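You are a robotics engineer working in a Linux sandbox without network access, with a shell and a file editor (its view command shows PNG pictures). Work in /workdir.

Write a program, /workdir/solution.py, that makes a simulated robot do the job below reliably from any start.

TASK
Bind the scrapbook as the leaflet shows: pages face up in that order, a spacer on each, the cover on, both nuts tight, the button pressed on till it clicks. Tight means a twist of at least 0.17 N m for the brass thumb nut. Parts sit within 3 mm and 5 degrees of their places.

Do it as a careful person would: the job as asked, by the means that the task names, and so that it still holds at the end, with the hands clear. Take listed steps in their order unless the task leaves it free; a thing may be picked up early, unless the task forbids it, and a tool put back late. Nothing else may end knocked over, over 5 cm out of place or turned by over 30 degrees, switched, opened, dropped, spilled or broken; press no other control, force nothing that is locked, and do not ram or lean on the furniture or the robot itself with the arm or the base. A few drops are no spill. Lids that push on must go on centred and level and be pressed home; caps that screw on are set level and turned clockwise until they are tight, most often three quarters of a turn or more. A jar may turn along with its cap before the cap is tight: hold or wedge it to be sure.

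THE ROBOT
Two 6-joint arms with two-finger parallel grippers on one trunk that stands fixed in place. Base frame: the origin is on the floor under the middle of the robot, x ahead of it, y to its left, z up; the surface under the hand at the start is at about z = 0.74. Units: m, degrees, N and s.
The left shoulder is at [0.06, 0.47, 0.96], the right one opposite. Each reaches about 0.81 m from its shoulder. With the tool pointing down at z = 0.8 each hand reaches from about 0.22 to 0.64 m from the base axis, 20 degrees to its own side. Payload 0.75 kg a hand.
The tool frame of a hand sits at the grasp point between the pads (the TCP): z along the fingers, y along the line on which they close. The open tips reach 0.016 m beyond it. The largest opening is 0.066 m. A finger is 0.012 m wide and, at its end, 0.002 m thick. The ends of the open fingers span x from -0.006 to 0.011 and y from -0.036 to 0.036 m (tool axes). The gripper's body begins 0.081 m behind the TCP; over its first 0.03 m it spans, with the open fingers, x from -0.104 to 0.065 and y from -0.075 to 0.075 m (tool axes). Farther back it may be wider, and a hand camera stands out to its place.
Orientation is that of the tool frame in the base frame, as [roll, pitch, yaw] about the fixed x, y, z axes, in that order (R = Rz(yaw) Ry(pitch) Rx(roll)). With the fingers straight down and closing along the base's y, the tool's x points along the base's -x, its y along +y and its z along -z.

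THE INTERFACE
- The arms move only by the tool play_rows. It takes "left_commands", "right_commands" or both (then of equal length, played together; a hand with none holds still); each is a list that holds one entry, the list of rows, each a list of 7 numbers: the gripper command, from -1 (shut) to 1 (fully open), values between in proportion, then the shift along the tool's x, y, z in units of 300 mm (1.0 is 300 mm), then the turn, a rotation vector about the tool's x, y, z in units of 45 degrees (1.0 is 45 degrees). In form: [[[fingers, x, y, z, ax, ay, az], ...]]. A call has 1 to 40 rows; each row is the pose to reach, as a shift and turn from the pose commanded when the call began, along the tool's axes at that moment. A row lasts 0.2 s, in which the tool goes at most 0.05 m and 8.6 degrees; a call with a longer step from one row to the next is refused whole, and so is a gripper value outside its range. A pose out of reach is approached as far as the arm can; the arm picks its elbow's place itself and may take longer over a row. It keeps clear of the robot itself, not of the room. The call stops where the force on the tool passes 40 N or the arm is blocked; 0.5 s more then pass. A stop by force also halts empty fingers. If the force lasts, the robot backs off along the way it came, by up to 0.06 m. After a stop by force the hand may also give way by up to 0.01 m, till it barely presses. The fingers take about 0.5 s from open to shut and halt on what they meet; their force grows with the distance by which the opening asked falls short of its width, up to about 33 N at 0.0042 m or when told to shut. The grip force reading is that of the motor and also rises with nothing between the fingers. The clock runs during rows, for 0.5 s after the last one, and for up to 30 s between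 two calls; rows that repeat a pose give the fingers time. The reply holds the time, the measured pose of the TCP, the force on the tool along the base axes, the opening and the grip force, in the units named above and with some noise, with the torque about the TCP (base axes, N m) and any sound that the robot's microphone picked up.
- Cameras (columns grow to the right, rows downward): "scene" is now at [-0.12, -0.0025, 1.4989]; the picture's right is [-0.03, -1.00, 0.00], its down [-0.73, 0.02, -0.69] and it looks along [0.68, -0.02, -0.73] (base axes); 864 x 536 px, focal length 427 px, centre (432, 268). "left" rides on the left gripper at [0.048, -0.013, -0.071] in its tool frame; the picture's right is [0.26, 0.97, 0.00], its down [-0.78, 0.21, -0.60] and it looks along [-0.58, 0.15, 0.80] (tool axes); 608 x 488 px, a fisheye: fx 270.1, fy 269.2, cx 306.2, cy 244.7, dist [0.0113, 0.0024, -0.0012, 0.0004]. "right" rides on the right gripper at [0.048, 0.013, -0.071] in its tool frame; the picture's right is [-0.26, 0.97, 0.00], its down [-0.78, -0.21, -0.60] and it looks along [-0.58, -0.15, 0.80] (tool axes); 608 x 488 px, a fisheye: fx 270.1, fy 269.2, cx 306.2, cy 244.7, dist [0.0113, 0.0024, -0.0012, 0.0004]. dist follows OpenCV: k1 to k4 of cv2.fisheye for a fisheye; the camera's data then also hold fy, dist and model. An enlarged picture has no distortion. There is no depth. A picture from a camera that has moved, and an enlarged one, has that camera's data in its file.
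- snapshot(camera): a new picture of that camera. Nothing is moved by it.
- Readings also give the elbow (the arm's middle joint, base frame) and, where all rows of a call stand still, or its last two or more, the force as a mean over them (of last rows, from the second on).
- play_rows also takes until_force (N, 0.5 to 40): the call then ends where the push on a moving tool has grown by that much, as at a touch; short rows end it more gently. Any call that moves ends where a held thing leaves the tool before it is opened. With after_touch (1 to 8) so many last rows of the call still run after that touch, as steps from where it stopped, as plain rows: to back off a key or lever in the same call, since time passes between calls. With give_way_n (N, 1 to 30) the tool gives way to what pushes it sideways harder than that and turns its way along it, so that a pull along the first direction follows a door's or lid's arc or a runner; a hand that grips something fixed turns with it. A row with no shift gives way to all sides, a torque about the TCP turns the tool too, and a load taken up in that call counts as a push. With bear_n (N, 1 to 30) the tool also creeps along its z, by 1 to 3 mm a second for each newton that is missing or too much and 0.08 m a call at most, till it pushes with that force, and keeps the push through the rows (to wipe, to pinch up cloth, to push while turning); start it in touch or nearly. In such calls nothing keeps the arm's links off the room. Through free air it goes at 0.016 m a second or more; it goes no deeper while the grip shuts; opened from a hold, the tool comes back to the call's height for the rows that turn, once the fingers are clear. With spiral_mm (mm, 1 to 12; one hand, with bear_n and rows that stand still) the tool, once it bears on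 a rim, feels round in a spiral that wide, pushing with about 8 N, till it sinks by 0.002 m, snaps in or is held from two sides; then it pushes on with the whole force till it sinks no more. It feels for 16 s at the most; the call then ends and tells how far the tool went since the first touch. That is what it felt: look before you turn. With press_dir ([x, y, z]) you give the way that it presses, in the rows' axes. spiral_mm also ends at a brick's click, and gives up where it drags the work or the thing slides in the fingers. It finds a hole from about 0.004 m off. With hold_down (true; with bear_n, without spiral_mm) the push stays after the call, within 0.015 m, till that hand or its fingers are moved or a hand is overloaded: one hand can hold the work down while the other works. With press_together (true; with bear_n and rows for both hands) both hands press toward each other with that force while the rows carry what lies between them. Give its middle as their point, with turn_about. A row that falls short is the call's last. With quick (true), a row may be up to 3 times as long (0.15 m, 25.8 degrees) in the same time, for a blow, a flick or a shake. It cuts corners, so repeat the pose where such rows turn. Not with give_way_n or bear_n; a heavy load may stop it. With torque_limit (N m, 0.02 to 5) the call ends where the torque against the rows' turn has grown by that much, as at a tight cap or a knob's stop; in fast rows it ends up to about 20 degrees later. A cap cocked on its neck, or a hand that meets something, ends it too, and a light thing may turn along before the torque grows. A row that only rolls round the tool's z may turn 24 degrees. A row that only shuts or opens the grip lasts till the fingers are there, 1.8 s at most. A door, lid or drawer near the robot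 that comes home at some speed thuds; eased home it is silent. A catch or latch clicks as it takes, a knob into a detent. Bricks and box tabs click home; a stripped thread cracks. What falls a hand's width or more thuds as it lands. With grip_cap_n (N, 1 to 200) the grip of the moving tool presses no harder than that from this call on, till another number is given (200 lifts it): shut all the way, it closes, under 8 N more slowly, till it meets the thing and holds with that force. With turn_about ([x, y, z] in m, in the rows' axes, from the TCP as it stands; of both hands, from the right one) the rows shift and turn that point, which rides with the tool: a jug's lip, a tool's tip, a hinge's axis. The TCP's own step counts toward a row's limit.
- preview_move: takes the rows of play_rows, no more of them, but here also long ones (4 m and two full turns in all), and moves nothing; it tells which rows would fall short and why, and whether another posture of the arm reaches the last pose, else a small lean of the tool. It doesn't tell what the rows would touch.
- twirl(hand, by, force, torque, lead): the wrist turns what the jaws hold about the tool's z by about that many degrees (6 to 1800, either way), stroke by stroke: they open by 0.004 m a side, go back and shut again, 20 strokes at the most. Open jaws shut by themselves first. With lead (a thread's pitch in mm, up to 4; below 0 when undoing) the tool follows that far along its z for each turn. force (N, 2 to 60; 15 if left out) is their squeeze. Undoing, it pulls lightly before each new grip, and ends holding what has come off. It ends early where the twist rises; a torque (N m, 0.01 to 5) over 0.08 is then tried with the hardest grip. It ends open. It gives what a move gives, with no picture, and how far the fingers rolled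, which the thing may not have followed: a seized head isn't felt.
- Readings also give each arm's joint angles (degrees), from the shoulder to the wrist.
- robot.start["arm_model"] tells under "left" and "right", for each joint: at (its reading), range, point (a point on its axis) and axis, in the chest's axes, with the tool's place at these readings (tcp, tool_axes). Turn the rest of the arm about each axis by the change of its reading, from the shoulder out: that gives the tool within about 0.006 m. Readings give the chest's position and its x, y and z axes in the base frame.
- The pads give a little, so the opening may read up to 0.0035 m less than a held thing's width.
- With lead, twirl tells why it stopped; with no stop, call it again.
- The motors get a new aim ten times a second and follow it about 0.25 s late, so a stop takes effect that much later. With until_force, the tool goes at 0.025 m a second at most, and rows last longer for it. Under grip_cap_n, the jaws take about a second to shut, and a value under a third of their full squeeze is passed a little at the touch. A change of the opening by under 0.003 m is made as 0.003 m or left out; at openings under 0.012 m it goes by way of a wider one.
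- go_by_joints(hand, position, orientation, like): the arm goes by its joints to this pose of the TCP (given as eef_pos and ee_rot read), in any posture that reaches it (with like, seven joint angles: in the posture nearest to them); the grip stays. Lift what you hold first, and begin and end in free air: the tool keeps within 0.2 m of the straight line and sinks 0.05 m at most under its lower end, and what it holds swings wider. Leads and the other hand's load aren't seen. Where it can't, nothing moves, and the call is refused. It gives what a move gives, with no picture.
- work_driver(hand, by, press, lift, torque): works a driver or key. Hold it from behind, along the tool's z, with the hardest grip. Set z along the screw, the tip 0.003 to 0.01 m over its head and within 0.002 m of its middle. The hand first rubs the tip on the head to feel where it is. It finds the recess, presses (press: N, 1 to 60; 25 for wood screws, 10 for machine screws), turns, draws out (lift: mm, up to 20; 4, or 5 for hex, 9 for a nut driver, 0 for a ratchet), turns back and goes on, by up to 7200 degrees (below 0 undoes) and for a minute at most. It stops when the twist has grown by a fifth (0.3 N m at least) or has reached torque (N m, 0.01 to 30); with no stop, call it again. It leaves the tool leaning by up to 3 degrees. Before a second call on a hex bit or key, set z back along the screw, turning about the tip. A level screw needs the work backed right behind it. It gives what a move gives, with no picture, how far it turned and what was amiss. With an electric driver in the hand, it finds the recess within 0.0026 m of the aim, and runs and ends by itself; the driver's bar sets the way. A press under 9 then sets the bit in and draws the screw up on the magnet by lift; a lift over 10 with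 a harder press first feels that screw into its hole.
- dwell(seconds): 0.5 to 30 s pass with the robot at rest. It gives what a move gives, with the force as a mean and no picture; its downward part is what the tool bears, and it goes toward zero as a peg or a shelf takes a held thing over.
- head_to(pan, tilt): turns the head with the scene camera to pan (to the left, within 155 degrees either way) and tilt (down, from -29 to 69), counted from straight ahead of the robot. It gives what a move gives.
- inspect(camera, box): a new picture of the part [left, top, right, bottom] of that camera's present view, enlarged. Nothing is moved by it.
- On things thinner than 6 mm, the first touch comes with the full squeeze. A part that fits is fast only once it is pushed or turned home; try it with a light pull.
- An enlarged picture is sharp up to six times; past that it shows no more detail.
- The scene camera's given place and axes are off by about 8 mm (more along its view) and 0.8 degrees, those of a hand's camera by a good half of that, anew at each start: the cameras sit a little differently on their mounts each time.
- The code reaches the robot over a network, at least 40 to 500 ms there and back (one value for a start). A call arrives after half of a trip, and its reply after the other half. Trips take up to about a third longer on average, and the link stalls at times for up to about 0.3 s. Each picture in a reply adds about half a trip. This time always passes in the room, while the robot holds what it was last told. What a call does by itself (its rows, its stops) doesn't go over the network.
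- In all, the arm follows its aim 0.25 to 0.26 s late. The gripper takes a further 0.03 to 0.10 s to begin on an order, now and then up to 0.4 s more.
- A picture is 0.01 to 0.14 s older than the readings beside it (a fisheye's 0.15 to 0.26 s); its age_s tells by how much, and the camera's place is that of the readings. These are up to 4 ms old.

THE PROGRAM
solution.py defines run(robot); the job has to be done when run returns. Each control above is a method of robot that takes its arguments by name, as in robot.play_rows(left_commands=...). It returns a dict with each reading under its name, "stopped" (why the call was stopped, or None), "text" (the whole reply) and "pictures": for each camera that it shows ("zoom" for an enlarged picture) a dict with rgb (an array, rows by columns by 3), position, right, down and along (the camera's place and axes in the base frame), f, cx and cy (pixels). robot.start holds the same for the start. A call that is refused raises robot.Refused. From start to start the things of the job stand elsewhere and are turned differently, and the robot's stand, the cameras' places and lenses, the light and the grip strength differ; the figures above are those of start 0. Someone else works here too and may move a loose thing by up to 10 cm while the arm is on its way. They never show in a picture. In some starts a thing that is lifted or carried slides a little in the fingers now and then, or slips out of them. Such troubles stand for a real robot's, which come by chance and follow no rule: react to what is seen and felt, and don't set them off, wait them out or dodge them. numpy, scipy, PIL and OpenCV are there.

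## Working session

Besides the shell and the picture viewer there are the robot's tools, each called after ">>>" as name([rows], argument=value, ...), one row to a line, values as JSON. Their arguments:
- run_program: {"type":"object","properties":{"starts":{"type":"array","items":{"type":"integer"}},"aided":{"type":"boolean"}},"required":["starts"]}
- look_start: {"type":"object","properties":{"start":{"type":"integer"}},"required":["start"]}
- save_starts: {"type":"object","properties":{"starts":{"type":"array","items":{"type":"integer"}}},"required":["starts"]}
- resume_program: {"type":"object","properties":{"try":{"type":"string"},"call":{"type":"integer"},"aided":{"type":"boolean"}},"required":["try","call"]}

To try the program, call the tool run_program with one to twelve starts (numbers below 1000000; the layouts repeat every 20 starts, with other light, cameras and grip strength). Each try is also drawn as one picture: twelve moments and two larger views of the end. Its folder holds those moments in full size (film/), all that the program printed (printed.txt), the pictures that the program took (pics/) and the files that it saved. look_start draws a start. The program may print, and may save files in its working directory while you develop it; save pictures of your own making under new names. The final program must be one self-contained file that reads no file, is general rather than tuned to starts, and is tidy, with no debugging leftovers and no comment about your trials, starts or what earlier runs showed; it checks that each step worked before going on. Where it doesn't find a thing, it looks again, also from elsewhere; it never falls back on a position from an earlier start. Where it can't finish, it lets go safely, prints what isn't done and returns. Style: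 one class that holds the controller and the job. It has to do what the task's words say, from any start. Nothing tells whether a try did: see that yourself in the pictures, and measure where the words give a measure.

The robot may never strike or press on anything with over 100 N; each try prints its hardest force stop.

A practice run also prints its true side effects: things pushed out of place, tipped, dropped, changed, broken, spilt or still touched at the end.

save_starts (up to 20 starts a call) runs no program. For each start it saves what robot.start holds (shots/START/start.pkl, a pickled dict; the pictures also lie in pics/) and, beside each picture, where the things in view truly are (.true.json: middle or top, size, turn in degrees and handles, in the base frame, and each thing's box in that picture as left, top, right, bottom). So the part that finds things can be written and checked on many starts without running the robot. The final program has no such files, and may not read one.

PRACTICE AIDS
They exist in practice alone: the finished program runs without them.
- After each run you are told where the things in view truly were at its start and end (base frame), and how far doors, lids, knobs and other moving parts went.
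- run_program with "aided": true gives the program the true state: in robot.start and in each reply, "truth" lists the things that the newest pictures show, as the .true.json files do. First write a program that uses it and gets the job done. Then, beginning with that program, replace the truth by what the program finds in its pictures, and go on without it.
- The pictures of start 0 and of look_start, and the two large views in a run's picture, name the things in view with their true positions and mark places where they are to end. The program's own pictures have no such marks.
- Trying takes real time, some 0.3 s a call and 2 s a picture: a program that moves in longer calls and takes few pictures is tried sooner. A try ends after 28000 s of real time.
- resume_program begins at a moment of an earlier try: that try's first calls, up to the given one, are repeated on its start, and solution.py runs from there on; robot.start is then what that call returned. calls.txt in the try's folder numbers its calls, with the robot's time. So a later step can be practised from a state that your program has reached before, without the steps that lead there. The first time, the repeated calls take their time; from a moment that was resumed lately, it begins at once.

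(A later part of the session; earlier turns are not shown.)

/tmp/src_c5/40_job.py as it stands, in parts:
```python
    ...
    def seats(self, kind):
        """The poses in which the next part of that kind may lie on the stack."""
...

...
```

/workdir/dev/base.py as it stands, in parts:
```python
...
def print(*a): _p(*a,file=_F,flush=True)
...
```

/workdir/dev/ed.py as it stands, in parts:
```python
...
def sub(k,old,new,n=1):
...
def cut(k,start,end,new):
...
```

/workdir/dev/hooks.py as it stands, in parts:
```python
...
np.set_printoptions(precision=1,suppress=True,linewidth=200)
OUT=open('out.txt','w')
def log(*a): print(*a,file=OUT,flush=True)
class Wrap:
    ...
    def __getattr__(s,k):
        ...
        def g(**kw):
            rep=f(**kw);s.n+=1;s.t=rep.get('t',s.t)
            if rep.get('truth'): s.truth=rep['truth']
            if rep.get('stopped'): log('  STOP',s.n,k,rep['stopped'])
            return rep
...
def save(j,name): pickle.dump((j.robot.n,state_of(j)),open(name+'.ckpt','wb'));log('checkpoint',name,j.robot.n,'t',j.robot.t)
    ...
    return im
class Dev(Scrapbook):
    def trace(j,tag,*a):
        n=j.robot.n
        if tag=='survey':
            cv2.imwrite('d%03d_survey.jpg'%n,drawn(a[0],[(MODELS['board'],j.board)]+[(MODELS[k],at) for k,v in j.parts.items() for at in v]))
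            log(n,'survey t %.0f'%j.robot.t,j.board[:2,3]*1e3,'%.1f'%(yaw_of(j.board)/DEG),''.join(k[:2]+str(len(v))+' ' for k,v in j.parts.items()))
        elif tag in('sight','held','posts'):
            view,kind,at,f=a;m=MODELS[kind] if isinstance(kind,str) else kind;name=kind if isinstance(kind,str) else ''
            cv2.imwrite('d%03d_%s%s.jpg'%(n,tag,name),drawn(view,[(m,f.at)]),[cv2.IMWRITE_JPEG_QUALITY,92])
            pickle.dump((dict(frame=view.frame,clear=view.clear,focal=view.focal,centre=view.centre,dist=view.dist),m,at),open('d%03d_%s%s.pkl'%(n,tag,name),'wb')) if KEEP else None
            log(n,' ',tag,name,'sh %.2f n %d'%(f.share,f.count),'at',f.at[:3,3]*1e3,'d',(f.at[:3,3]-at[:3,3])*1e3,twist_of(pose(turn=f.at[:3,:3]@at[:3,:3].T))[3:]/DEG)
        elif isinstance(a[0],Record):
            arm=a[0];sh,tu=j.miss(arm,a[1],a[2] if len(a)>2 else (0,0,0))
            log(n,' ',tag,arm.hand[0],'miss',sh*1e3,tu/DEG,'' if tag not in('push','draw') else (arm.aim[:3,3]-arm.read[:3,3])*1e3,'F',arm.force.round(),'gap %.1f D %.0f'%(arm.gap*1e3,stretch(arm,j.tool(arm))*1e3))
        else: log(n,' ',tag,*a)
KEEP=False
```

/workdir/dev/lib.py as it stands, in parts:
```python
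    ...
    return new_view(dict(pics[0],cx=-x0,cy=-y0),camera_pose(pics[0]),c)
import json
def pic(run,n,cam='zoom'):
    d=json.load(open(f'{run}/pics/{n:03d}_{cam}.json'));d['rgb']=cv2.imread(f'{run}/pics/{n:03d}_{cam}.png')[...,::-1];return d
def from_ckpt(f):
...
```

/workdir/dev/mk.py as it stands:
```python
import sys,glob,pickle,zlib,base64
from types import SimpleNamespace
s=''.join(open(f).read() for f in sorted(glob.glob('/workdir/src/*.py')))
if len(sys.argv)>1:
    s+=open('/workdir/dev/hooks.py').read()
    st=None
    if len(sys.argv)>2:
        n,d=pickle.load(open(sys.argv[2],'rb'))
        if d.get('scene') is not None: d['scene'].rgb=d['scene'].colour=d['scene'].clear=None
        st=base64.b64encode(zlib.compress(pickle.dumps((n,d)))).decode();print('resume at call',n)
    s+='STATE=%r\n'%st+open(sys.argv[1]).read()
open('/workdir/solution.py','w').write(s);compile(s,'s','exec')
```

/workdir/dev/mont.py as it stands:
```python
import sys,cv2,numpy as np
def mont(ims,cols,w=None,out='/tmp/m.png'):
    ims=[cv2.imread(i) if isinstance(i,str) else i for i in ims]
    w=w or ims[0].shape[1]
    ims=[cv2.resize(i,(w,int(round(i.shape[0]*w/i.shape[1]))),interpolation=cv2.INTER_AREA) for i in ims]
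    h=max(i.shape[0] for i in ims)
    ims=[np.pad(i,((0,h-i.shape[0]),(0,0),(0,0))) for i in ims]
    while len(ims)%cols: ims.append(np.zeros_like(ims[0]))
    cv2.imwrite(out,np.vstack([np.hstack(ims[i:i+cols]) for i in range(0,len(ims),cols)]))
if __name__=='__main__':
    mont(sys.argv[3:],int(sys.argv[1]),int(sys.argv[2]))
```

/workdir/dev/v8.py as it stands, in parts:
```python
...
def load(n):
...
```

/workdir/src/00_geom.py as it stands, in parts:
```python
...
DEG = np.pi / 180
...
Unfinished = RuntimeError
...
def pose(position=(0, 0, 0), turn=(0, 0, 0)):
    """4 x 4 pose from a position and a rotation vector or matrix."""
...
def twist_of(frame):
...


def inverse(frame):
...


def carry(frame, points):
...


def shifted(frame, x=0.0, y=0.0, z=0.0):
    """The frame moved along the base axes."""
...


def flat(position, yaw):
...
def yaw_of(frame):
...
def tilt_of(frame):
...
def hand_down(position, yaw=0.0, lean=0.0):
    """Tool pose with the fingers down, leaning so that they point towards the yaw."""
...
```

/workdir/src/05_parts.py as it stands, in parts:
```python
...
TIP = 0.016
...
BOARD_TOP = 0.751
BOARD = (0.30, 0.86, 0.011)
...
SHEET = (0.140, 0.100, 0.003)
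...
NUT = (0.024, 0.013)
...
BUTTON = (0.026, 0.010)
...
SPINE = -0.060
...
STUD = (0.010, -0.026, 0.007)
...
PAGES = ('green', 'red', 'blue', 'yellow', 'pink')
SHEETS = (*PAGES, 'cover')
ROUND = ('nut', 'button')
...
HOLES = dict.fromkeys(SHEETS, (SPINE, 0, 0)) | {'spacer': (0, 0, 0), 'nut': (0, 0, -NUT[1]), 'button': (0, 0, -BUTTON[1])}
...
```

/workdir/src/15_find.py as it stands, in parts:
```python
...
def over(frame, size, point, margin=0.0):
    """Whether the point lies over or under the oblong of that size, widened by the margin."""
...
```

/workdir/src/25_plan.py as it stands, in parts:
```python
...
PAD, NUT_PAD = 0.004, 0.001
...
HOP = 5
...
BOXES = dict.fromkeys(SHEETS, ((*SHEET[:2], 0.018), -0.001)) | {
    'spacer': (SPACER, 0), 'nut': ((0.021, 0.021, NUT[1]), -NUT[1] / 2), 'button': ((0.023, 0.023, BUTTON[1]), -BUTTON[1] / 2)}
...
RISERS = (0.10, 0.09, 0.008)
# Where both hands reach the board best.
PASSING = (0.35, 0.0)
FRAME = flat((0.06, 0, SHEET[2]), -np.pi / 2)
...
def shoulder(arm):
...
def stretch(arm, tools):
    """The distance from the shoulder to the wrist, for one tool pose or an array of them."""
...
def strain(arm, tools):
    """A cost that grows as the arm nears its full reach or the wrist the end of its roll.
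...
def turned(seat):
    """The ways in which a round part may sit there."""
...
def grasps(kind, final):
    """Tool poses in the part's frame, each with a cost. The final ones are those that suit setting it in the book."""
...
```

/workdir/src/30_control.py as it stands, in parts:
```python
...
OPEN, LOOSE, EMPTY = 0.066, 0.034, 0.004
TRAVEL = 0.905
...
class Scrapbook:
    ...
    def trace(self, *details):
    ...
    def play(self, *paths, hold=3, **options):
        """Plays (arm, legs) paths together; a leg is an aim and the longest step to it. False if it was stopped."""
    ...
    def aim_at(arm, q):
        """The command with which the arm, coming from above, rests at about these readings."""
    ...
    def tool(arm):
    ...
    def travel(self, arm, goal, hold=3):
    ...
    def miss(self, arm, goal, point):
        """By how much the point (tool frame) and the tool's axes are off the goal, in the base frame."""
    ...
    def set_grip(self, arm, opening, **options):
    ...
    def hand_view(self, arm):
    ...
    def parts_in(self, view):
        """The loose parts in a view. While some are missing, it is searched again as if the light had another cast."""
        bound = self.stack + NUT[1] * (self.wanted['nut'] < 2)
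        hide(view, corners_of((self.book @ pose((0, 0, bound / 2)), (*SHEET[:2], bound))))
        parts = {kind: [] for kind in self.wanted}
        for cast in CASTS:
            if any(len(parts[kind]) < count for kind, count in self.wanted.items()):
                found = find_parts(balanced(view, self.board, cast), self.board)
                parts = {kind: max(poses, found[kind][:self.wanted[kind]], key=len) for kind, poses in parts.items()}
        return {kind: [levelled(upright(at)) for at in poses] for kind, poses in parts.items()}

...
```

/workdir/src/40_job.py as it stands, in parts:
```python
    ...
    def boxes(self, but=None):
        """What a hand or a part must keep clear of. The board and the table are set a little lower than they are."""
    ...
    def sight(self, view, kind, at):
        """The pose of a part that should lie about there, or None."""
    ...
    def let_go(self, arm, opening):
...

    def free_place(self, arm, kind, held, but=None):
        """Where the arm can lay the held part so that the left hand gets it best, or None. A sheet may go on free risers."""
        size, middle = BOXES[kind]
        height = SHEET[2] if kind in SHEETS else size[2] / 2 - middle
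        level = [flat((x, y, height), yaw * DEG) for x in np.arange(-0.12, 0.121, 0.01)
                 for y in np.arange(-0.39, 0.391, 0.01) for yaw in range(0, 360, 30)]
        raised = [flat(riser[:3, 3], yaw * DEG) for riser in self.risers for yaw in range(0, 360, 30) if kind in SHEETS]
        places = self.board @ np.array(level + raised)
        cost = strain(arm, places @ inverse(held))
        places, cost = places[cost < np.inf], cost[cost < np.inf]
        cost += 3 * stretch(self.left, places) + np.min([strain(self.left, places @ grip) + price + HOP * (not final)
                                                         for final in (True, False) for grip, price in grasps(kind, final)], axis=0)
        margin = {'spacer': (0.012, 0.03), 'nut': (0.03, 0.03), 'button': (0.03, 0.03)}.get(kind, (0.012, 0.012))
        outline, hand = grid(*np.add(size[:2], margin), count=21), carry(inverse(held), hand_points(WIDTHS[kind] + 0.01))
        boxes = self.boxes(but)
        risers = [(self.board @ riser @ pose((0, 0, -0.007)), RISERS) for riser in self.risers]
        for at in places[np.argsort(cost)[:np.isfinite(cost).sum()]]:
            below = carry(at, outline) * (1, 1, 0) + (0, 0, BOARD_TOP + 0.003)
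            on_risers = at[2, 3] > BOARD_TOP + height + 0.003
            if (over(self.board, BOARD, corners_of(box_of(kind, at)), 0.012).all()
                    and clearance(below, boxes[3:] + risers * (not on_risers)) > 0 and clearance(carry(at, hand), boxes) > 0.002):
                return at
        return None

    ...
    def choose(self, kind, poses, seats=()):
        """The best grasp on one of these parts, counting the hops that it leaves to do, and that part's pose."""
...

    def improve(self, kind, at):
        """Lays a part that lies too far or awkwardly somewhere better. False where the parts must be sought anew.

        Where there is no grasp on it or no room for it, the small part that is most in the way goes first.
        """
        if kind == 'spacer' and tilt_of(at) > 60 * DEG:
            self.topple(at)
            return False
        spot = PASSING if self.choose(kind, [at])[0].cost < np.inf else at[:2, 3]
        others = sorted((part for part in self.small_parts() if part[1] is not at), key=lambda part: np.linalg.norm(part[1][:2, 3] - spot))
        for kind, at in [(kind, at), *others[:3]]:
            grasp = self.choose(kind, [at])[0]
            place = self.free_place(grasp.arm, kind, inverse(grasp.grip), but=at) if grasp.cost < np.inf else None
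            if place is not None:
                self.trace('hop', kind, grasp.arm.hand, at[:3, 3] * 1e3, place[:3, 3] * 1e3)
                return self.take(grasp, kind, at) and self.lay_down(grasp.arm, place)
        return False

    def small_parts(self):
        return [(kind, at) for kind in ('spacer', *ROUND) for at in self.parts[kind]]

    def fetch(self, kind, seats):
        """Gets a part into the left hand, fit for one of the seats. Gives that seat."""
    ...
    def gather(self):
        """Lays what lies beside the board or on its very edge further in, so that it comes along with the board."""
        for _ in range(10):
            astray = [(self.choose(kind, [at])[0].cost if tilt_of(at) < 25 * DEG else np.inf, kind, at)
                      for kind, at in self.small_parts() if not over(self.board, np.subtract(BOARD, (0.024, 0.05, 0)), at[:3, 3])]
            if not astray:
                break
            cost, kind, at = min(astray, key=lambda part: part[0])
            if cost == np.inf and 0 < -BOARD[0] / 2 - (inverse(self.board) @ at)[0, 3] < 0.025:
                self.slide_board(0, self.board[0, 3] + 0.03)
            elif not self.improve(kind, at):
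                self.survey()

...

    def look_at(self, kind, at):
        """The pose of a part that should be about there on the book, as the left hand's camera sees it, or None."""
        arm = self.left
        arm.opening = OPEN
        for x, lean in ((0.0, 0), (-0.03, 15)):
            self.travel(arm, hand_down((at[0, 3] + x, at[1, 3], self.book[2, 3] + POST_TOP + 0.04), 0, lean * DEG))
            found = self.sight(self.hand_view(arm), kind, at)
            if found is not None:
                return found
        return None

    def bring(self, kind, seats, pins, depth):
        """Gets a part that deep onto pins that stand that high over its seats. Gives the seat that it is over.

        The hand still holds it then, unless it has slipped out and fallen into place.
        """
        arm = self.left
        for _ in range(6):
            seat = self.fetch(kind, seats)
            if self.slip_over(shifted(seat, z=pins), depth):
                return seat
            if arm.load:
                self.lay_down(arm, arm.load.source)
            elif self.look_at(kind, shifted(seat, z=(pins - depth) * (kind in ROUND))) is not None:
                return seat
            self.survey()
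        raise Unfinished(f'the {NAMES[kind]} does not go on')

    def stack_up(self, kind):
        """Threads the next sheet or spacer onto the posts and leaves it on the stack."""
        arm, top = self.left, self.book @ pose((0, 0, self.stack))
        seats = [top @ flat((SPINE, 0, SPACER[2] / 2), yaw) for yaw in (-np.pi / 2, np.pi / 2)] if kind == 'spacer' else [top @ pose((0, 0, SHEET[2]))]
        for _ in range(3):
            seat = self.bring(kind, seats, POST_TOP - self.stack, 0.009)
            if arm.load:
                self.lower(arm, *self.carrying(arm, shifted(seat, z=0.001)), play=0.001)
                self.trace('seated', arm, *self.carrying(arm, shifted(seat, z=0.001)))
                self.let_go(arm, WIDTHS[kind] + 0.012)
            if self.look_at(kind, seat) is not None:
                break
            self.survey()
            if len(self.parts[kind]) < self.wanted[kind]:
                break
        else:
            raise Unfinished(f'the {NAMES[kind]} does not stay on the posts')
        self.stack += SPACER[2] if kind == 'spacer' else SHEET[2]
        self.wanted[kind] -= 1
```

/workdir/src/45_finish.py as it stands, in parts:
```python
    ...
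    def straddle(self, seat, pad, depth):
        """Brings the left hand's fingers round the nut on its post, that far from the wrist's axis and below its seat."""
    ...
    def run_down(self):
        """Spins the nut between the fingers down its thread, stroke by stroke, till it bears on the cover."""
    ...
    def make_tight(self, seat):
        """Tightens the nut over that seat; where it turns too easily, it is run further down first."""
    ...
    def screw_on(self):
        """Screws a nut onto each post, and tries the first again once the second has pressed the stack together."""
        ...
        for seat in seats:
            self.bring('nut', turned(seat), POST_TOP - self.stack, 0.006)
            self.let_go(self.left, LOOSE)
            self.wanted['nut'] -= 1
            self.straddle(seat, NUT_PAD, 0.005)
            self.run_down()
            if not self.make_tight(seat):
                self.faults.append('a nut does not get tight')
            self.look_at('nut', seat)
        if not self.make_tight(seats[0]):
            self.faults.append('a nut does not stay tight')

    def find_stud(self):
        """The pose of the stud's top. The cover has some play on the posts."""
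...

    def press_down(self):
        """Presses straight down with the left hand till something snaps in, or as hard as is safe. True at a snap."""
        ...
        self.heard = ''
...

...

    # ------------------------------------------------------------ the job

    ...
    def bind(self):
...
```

```bash
cd /workdir; PYTHONPATH=dev python3 - <<'E'
from ed import *
sub('30',"bound = self.stack + NUT[1] * (self.wanted['nut'] < 2)","bound = self.stack + NUT[1]")
cut('40',"    def look_at(self","    def bring(",'''    def in_place(self, kind, at):
        """Whether the left hand's camera shows the part at that pose on the book."""
        arm = self.left
        arm.opening = OPEN
        for x, lean in ((0.0, 0), (-0.03, 15)):
            self.travel(arm, hand_down((at[0, 3] + x, at[1, 3], TRAVEL), 0, lean * DEG))
            found = self.sight(self.hand_view(arm), kind, at)
            if (found is not None and np.linalg.norm(carry(found, HOLES[kind]) - carry(at, HOLES[kind])) < 0.004
                    and np.linalg.norm(twist_of(inverse(at) @ found)[3:]) < 5 * DEG):
                return True
        return False

''')
sub('40',"elif self.look_at(kind, shifted(seat, z=(pins - depth) * (kind in ROUND))) is not None:","elif self.in_place(kind, shifted(seat, z=(pins - depth) * (kind in ROUND))):")
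sub('40',"if self.look_at(kind, seat) is not None:","if self.in_place(kind, seat):")
cut('45',"            self.let_go(self.left, LOOSE)\n","        if not self.make_tight(seats[0])",'''            self.wanted['nut'] -= 1
            if not self.left.load:
                self.straddle(seat, NUT_PAD, 0.005)
            self.run_down()
            if not self.make_tight(seat):
                self.faults.append('a nut does not get tight')
            elif not self.in_place('nut', seat):
                self.faults.append('a nut is tight but is not seen to sit on the cover')
''')
cut('45',"    def press_down(self):","    # ------------------------------------------------------------ the job",'''    def clicked(self):
        return 'snap' in self.heard or 'click' in self.heard

    def press_down(self):
        """Presses straight down with the left hand till something clicks, or as hard as is safe."""
        arm, start = self.left, self.tool(self.left)
        for _ in range(20):
            steer = np.clip(0.7 * self.miss(arm, start, (0, 0, TIP))[0][:2], -0.0015, 0.0015)
            if self.clicked() or arm.force[2] > 33 or not self.play((arm, [(shifted(arm.aim, *steer, -0.003), 0.003)]), hold=1):
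                break
            self.trace('press', arm, start, (0, 0, TIP))
        self.play((arm, [(self.aim_at(arm, arm.q), 0.006)]), hold=0)

    def press_button(self):
        """Sets the button on its stud and presses it home. One that does not click is taken off and set anew."""
        arm, self.heard = self.left, ''
        for _ in range(3):
            if arm.load:
                self.lay_down(arm, arm.load.source)
            seat = self.bring('button', turned(shifted(self.find_stud(), z=BUTTON[1] - STUD[2])), STUD[2], 0.005)
            if not arm.load:
                self.straddle(seat, PAD, 0.005)
                self.set_grip(arm, 0)
            self.press_down()
            if self.clicked() or not arm.load:
                break
        self.let_go(arm, BUTTON[0] + 0.010)
        self.wanted['button'] -= 1
        if not self.clicked():
            self.faults.append('the button does not click')
        elif not self.in_place('button', seat):
            self.faults.append('the button clicked but is not seen to sit on the cover')

''')
E
cat > dev/v12.py <<'E'
exec(open('dev/lib.py').read())
class Fake(Scrapbook):
    def __init__(j,s):
        vars(j).update(vars(from_ckpt('runs/024_start43/stack.ckpt')));j.log=[]
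        T=json.load(open(f'shots/{s}/pics/000_scene.true.json'))['things'];j.stack=.001
        c=[t for t in T if 'board' in t['name']][0]['centre'];j.board=flat((*c[:2],BOARD_TOP),0);j.book=j.board@FRAME
        j.wanted=dict.fromkeys(SHEETS,1)|{'spacer':5,'nut':2,'button':1};j.parts={k:[] for k in j.wanted}
        for a in j.arms.values(): a.errors[6:12]=0;a.errors[6]=SH;a.load=None
        for t in T:
            n=t['name'];p=np.array(t['centre'])
            for k in SHEETS:
                if n.startswith('black' if k=='cover' else k): j.parts[k].append(flat((*p[:2],.761),t['yaw']*DEG))
            if 'spacer' in n:
                at=flat(p,(t['yaw']+90)*DEG);ti=t['tilt']%180
                if ti>25: at=min((at@pose(turn=(r*ti*DEG,0,0)) for r in (1,-1)),key=lambda a:a[0,2])
                elif ti: at=min((at@pose(turn=(0,r*ti*DEG,0)) for r in (1,-1)),key=lambda a:a[0,2])
                j.parts['spacer'].append(at)
            if 'nut' in n: j.parts['nut'].append(pose((*p[:2],.764)))
            if 'button' in n: j.parts['button'].append(pose((*p[:2],.761)))
        j.risers=[inverse(j.board)@j.parts[n][0] for n in SHEETS]
    def survey(j): j.log.append('SURVEY')
    def seek(j,k): raise Unfinished('seek '+k)
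    def take(j,g,k,at):
        j.parts[k]=[o for o in j.parts[k] if o is not at];g.arm.load=Record(kind=k,held=inverse(g.grip),source=at)
        j.log.append(('%s:%s%.0f'%(g.arm.hand[0],k[:2],g.cost)) if not g.seats else '%s%.0f'%(k[:2].upper(),g.cost));return True
    def lay_down(j,a,at): j.parts[a.load.kind].append(at);return True
    def topple(j,at):
        j.log.append('topple');j.parts['spacer']=[o if o is not at else flat((at[0,3]+.014,at[1,3],.744),np.arctan2(at[1,0],at[0,0])) for o in j.parts['spacer']]
    def slide_board(j,ax,pl):
        d=np.zeros(3);d[ax]=pl-j.board[ax,3]
        if abs(d[ax])<.015: return
        j.log.append('%s%+.0f'%('xy'[ax],d[ax]*1e3))
        def mv(at):
            if over(j.board,BOARD,at[:3,3]): return shifted(at,*d)
            return flat((*at[:2,3],.744),np.arctan2(at[1,0],at[0,0])) if tilt_of(at)<60*DEG else at
        j.parts={k:[mv(a) for a in v] for k,v in j.parts.items()};j.board=shifted(j.board,*d);j.book=j.board@FRAME
SH=0
for s in map(int,sys.argv[1:]):
    j=Fake(s);home=j.board[:2,3].copy();t0=time.process_time()
    try:
        j.gather();j.slide_board(0,max(home[0]-.045,shoulder(j.left)[0]+.375));j.slide_board(1,.15)
        for k in [k for p in PAGES for k in (p,'spacer')]+['cover']:
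            top=j.book@pose((0,0,j.stack))
            j.fetch(k,[top@flat((SPINE,0,.004),y) for y in (-np.pi/2,np.pi/2)] if k=='spacer' else [top@pose((0,0,.003))]);j.stack+=.008 if k=='spacer' else .003
        for y in (-.03,.03): j.fetch('nut',turned(j.book@pose((SPINE,y,j.stack+.013))))
        j.fetch('button',turned(j.book@pose((*STUD[:2],j.stack+.01))))
    except Unfinished as e: j.log.append('FAIL '+str(e))
    print(s,' '.join(j.log),'| %.0fs'%(time.process_time()-t0),flush=True)
E
export OMP_NUM_THREADS=1; (python3 dev/v12.py 0 1 2 3 4 5 6 7 8 9 > /tmp/a.txt 2>&1 &) ; python3 dev/v12.py 10 11 12 13 14 15 16 17 18 19 > /tmp/b.txt 2>&1; sleep 5; cat /tmp/a.txt /tmp/b.txt
```

```text
0 r:sp0 x+30 topple SURVEY r:sp0 x-30 y+120 GR1 SP0 RE1 SP0 BL2 SP0 l:bu0 r:ye2 YE1 SP3 PI2 r:sp0 SP0 r:co0 CO1 NU0 NU0 BU0 | 5s
1 r:sp0 l:sp2 x-45 y+170 GR1 SP0 RE1 SP0 BL2 SP3 r:ye2 YE1 r:sp0 SP0 PI3 r:sp0 SP0 r:co0 CO1 NU0 NU0 BU1 | 4s
2 x-45 y+170 GR1 SP0 RE1 SP3 BL2 r:sp0 SP0 r:ye2 YE1 r:sp0 SP0 PI3 r:sp1 SP0 r:co0 CO1 NU0 NU0 BU0 | 2s
10 r:sp0 x-45 y+170 GR1 SP0 RE1 SP3 BL2 r:sp0 SP0 r:ye2 YE1 r:sp0 SP0 PI3 r:sp0 SP0 r:co0 CO1 NU0 NU1 BU0 | 3s
11 r:sp0 y+120 GR1 SP0 RE1 SP1 BL2 SP3 r:ye2 YE1 r:sp0 SP0 PI2 r:sp0 SP0 r:co0 CO1 NU0 NU0 BU0 | 2s
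12 y+120 GR1 SP1 RE1 SP1 BL2 SP3 r:ye2 YE1 r:sp0 SP0 PI2 r:sp0 SP0 r:co0 CO1 NU0 NU0 BU0 | 2s
13 r:sp0 r:sp0 x-45 y+170 GR1 SP0 RE1 SP0 BL2 SP6 r:ye2 l:ye1 YE1 r:sp0 SP0 PI3 r:sp0 SP0 r:co0 CO1 NU0 NU0 BU0 | 4s
14 r:sp0 x-45 y+170 GR1 SP0 RE1 SP0 BL2 SP5 r:ye2 YE2 r:sp0 SP0 PI3 r:sp0 SP0 r:co0 CO1 NU0 NU0 BU0 | 2s
15 x+30 r:sp0 x-30 y+120 GR1 SP0 RE1 SP1 BL2 SP3 r:ye2 YE2 SP4 PI2 r:sp0 SP0 r:co0 CO1 NU0 NU0 BU0 | 2s
16 r:sp0 x-45 y+170 GR1 SP0 RE1 SP1 BL2 SP5 r:ye2 l:ye1 YE1 r:sp0 SP0 PI3 r:sp0 SP0 r:co0 CO1 NU0 NU0 BU0 | 3s
17 l:sp1 x-45 y+120 GR1 SP0 RE1 SP0 BL2 SP3 r:ye2 YE1 r:sp0 SP0 PI3 r:sp0 SP0 r:co0 CO1 NU0 NU0 BU0 | 4s
18 l:sp0 y+120 GR1 SP1 RE1 SP3 BL2 r:sp0 SP0 r:ye2 YE1 r:sp0 SP0 PI2 r:sp0 SP0 r:co0 CO1 NU0 NU0 BU0 | 4s
19 y+120 GR1 SP0 RE1 SP3 BL2 r:sp0 SP0 r:ye2 YE1 r:sp0 SP0 PI2 r:sp0 SP0 r:co0 CO1 NU0 NU0 BU0 | 2s
```

```bash
sleep 20; cd /workdir; cat /tmp/a.txt | tail -7
```

```text
0 r:sp0 x+30 topple SURVEY r:sp0 x-30 y+120 GR1 SP0 RE1 SP0 BL2 SP0 l:bu0 r:ye2 YE1 SP3 PI2 r:sp0 SP0 r:co0 CO1 NU0 NU0 BU0 | 5s
1 r:sp0 l:sp2 x-45 y+170 GR1 SP0 RE1 SP0 BL2 SP3 r:ye2 YE1 r:sp0 SP0 PI3 r:sp0 SP0 r:co0 CO1 NU0 NU0 BU1 | 4s
2 x-45 y+170 GR1 SP0 RE1 SP3 BL2 r:sp0 SP0 r:ye2 YE1 r:sp0 SP0 PI3 r:sp1 SP0 r:co0 CO1 NU0 NU0 BU0 | 2s
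3 r:sp0 l:sp2 l:sp0 l:sp0 l:sp0 l:sp0 l:sp0 l:sp0 l:sp0 l:sp0 x-45 y+120 GR1 SP0 RE1 SP1 BL2 SP3 r:ye2 l:ye1 YE1 r:sp0 SP0 PI3 r:sp0 SP0 r:co0 CO2 NU0 NU0 BU0 | 30s
4 r:sp0 x-45 y+170 GR1 SP0 RE1 SP0 BL2 SP0 r:ye2 YE1 SP7 PI3 r:sp0 SP0 r:co0 CO1 NU0 NU0 BU0 | 2s
5 r:sp0 l:sp1 x+30 l:sp0 x-30 y+120 GR1 SP0 RE1 SP0 BL2 SP0 r:ye2 YE2 SP0 PI2 r:sp0 SP0 r:co0 CO1 NU0 NU0 BU0 | 14s
```

```bash
cd /workdir; cat /tmp/a.txt | tail -4; cat > /tmp/t.py <<'E'
exec(open('dev/v12.py').read().split("for s in map")[0])
class F2(Fake):
    def trace(j,*a): print('   ',*a)
j=F2(3)
for k,at in j.small_parts(): print(k,(inverse(j.board)@at)[:3,3]*1e3,yaw_of(at)/DEG)
try:
    n=[0]
    def take(g,k,at,f=j.take):
        n[0]+=1
        if n[0]>3: raise Unfinished
        return f(g,k,at)
    j.take=take;j.gather()
except Unfinished: pass
E
python3 /tmp/t.py
```

```text
6 l:sp2 y+120 GR1 SP0 RE1 SP0 BL2 r:sp0 SP0 r:ye2 YE1 r:sp0 SP0 PI2 r:sp0 SP0 r:co0 CO1 NU0 NU0 BU0 | 4s
7 r:sp0 x-45 y+170 GR1 SP0 RE1 SP1 BL2 SP1 r:ye2 YE1 r:sp0 SP0 PI3 r:sp0 SP0 r:co0 CO1 NU0 NU0 BU0 | 2s
8 r:sp0 y+120 GR1 SP0 RE1 SP1 BL2 SP3 r:ye2 YE1 r:sp0 SP0 PI2 r:sp0 SP0 r:co0 CO1 NU0 NU0 BU0 | 2s
9 x-45 y+220 GR1 SP0 RE1 SP3 BL2 r:sp0 SP0 r:ye2 YE1 r:sp0 SP0 PI3 r:sp0 SP0 r:co0 CO1 NU0 NU0 BU0 | 2s
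spacer [ -75. -150.    4.] 2.0
spacer [ -75. -205.    4.] -3.0
spacer [ -75. -260.    4.] 0.0
spacer [ -52. -428.    4.] 105.0
spacer [-133. -405.    4.] 62.0
nut [-30. -52.  13.] 0.0
nut [ -90. -100.   13.] 0.0
button [-94.  72.  10.] 0.0
    choose spacer [ inf 0.55]
    choose spacer [ inf 0.14]
    choose spacer [ inf 0.14]
    choose spacer [ inf 0.14]
    hop spacer right [ 352. -375.  755.] [365. -20. 755.]
    choose spacer [ inf 0.55]
    choose spacer [ inf 0.55]
    choose spacer [ inf 0.55]
    choose spacer [1.56 0.27]
    hop spacer left [365. -20. 755.] [365.  30. 755.]
    choose spacer [ inf 0.55]
    choose spacer [ inf 0.55]
    choose spacer [ inf 0.55]
    choose spacer [0.   1.83]
    hop spacer left [365.  30. 755.] [365.  30. 755.]
    choose spacer [ inf 0.55]
    choose spacer [ inf 0.55]
    choose spacer [ inf 0.55]
    choose spacer [0.   1.83]
    hop spacer left [365.  30. 755.] [365.  30. 755.]
```

```bash
cd /workdir; PYTHONPATH=dev python3 - <<'E'
from ed import *
cut('40',"    def free_place(self","        margin = {",'''    def free_place(self, grasp, kind, listed, anywhere, shun=None):
        """Where the part can be laid with that grasp so that the left hand gets it best, or None.

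        A place that the left hand does not reach counts only if it may go anywhere. A sheet may go on free risers.
        """
        (size, middle), held = BOXES[kind], inverse(grasp.grip)
        height = SHEET[2] if kind in SHEETS else size[2] / 2 - middle
        level = [flat((x, y, height), yaw * DEG) for x in np.arange(-0.12, 0.121, 0.01)
                 for y in np.arange(-0.39, 0.391, 0.01) for yaw in range(0, 360, 30)]
        raised = [flat(riser[:3, 3], yaw * DEG) for riser in self.risers for yaw in range(0, 360, 30) if kind in SHEETS]
        places = self.board @ np.array(level + raised)
        if shun is not None:
            places = places[np.linalg.norm(places[:, :2, 3] - shun, axis=1) > ROOM]
        cost = strain(grasp.arm, places @ grasp.grip)
        places, cost = places[cost < np.inf], cost[cost < np.inf]
        taking = np.min([strain(self.left, places @ grip) + price + HOP * (not final)
                         for final in (True, False) for grip, price in grasps(kind, final)], axis=0)
        cost += 3 * stretch(self.left, places) + np.minimum(taking, 0 if anywhere else np.inf) + (0 if anywhere else 0)
''')
sub('40',"np.minimum(taking, 0 if anywhere else np.inf) + (0 if anywhere else 0)","np.minimum(taking, 2 if anywhere else np.inf)")
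sub('40',"boxes = self.boxes(but)\n        risers","boxes = self.boxes(but=listed)\n        risers")
cut('40',"    def improve(self","    def small_parts",'''    def improve(self, kind, at, anywhere=False):
        """Lays a part that lies too far or awkwardly somewhere better. False where the parts must be sought anew.

        Where there is no grasp on it or no room for it, the small part that is most in the way goes first.
        """
        if kind == 'spacer' and tilt_of(at) > 60 * DEG:
            self.topple(at)
            return False
        spot = PASSING if self.choose(kind, [at])[0].cost < np.inf else at[:2, 3]
        others = [(np.linalg.norm(other[:2, 3] - spot), name, other) for name, other in self.small_parts() if other is not at]
        moves = [(kind, at, anywhere, None)] + [(name, other, True, spot) for distance, name, other
                                                in sorted(others, key=lambda other: other[0]) if distance < ROOM]
        for kind, at, anywhere, shun in moves:
            grasp = self.choose(kind, [at])[0]
            place = self.free_place(grasp, kind, at, anywhere, shun) if grasp.cost < np.inf else None
            if place is not None:
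                self.trace('hop', kind, grasp.arm.hand, at[:3, 3] * 1e3, place[:3, 3] * 1e3)
                return self.take(grasp, kind, at) and self.lay_down(grasp.arm, place)
        return False

''')
sub('40',"elif not self.improve(kind, at):","elif not self.improve(kind, at, anywhere=True):")
sub('25',"# Where both hands reach the board best.\nPASSING = (0.35, 0.0)","# Where both hands reach the board best, and how far from a spot a part is no longer in the way.\nPASSING, ROOM = (0.35, 0.0), 0.12")
E
export OMP_NUM_THREADS=1; (python3 dev/v12.py 0 1 2 3 4 5 6 7 8 9 > /tmp/a.txt 2>&1 &) ; python3 dev/v12.py 10 11 12 13 14 15 16 17 18 19 > /tmp/b.txt 2>&1; sleep 15; cat /tmp/a.txt /tmp/b.txt
```

```text
0 r:sp0 x+30 topple SURVEY r:sp0 x-30 y+120 GR1 SP0 RE1 SP0 BL2 SP1 l:bu0 r:ye2 YE1 SP3 PI2 r:sp0 SP0 r:co0 CO1 NU0 NU0 BU0 | 5s
1 r:sp0 l:sp2 x-45 y+170 GR1 SP0 RE1 SP0 BL2 SP3 r:ye2 YE1 r:sp0 SP0 PI3 r:sp0 SP0 r:co0 CO1 NU0 NU0 BU1 | 4s
2 x-45 y+170 GR1 SP0 RE1 SP3 BL2 r:sp0 SP0 r:ye2 YE1 r:sp0 SP0 PI3 r:sp1 SP0 r:co0 CO1 NU0 NU0 BU0 | 2s
3 r:sp0 r:sp1 x-45 y+120 GR1 SP0 RE1 SP1 BL2 SP3 r:ye2 l:ye1 YE1 r:sp0 SP0 PI3 r:sp0 SP0 r:co0 CO2 NU0 NU0 BU0 | 5s
4 r:sp0 x-45 y+170 GR1 SP0 RE1 SP0 BL2 SP0 r:ye2 YE1 SP7 PI3 r:sp0 SP0 r:co0 CO1 NU0 NU0 BU0 | 2s
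5 r:sp0 l:sp1 x+30 l:sp0 x-30 y+120 GR1 SP0 RE1 SP0 BL2 SP0 r:ye2 YE2 SP0 PI2 r:sp0 SP0 r:co0 CO1 NU0 NU0 BU0 | 13s
6 l:sp2 y+120 GR1 SP0 RE1 SP0 BL2 r:sp0 SP0 r:ye2 YE1 r:sp0 SP0 PI2 r:sp0 SP0 r:co0 CO1 NU0 NU0 BU0 | 4s
7 r:sp0 x-45 y+170 GR1 SP0 RE1 SP1 BL2 SP1 r:ye2 YE1 r:sp0 SP0 PI3 r:sp0 SP0 r:co0 CO1 NU0 NU0 BU0 | 2s
8 r:sp0 y+120 GR1 SP0 RE1 SP1 BL2 SP3 r:ye2 YE1 r:sp0 SP0 PI2 r:sp0 SP0 r:co0 CO1 NU0 NU0 BU0 | 2s
9 x-45 y+220 GR1 SP0 RE1 SP3 BL2 r:sp0 SP0 r:ye2 YE1 r:sp0 SP0 PI3 r:sp0 SP0 r:co0 CO1 NU0 NU0 BU0 | 2s
10 r:sp0 x-45 y+170 GR1 SP0 RE1 SP3 BL2 r:sp0 SP0 r:ye2 YE1 r:sp0 SP0 PI3 r:sp0 SP0 r:co0 CO1 NU0 NU1 BU0 | 3s
11 r:sp0 y+120 GR1 SP0 RE1 SP1 BL2 SP3 r:ye2 YE1 r:sp0 SP0 PI2 r:sp0 SP0 r:co0 CO1 NU0 NU0 BU0 | 2s
12 y+120 GR1 SP1 RE1 SP1 BL2 SP3 r:ye2 YE1 r:sp0 SP0 PI2 r:sp0 SP0 r:co0 CO1 NU0 NU0 BU0 | 2s
13 r:sp0 r:sp0 x-45 y+170 GR1 SP0 RE1 SP0 BL2 SP6 r:ye2 l:ye1 YE1 r:sp0 SP0 PI3 r:sp0 SP0 r:co0 CO1 NU0 NU0 BU0 | 4s
14 r:sp0 x-45 y+170 GR1 SP0 RE1 SP0 BL2 SP5 r:ye2 YE2 r:sp0 SP0 PI3 r:sp0 SP0 r:co0 CO1 NU0 NU0 BU0 | 3s
15 x+30 r:sp0 x-30 y+120 GR1 SP0 RE1 SP1 BL2 SP3 r:ye2 YE2 SP4 PI2 r:sp0 SP0 r:co0 CO1 NU0 NU0 BU0 | 2s
16 r:sp0 x-45 y+170 GR1 SP0 RE1 SP1 BL2 SP5 r:ye2 l:ye1 YE1 r:sp0 SP0 PI3 r:sp0 SP0 r:co0 CO1 NU0 NU0 BU0 | 3s
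17 l:sp1 x-45 y+120 GR1 SP0 RE1 SP0 BL2 SP3 r:ye2 YE1 r:sp0 SP0 PI3 r:sp0 SP0 r:co0 CO1 NU0 NU0 BU0 | 4s
18 l:sp0 y+120 GR1 SP1 RE1 SP3 BL2 r:sp0 SP0 r:ye2 YE1 r:sp0 SP0 PI2 r:sp0 SP0 r:co0 CO1 NU0 NU0 BU0 | 4s
19 y+120 GR1 SP0 RE1 SP3 BL2 r:sp0 SP0 r:ye2 YE1 r:sp0 SP0 PI2 r:sp0 SP0 r:co0 CO1 NU0 NU0 BU0 | 2s
```

```bash
cd /workdir; PYTHONPATH=dev python3 - <<'E'
from ed import *
sub('dev/hooks.py',"if rep.get('truth'): s.truth=rep['truth']","if rep.get('truth'): s.truth=rep['truth'];print(json.dumps([s.n,s.t,s.truth]),file=TRU,flush=True)\n            if rep.get('heard'): log('  HEARD',s.n,rep['heard'])")
sub('dev/hooks.py',"OUT=open('out.txt','w')","import json\nOUT=open('out.txt','w');TRU=open('truth.txt','w')")
sub('dev/hooks.py',"class Dev(Scrapbook):\n","""class Dev(Scrapbook):
    def attempt(j,*stages):
        try:
            for st in stages: st()
        except Exception as e: j.faults.append(str(e));log('EXC',j.robot.n,traceback.format_exc()[-700:] if type(e) is not Unfinished else e)
    def mark(j,name): save(j,name);log('wall',time.strftime('%H:%M:%S',time.gmtime()))
    def stack_up(j,k): Scrapbook.stack_up(j,k);j.mark('s%02d'%round(j.stack*1e3))
    def calibrate_arms(j):
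        j.mark('begin');Scrapbook.calibrate_arms(j)
        for a in j.arms.values(): log('calib',a.hand,'%.2f'%getattr(a,'residue',-1),len(a.sightings),a.errors[:6]/DEG,a.errors[6:9]*1e3,a.errors[12:15]*1e3)
        j.mark('cal')
    def gather(j): Scrapbook.gather(j);j.mark('gathered')
    def locate_book(j): Scrapbook.locate_book(j);j.mark('book')
    def screw_on(j): Scrapbook.screw_on(j);j.mark('nuts')
    def press_button(j): Scrapbook.press_button(j);j.mark('button')
""")
E
cat > dev/f1.py <<'E'
class Short(Dev):
    def assemble(j): j.stack_up(j.order[0]);j.stack_up('spacer')
def run(robot):
    j=Short(Wrap(robot));j.bind();j.mark('end');log(j.faults)
E
cat > dev/f2.py <<'E'
def run(robot):
    j=Dev(Wrap(robot));j.bind();j.mark('end');log(j.faults)
E
python3 dev/mk.py dev/f1.py
```

```text
(no output)
```

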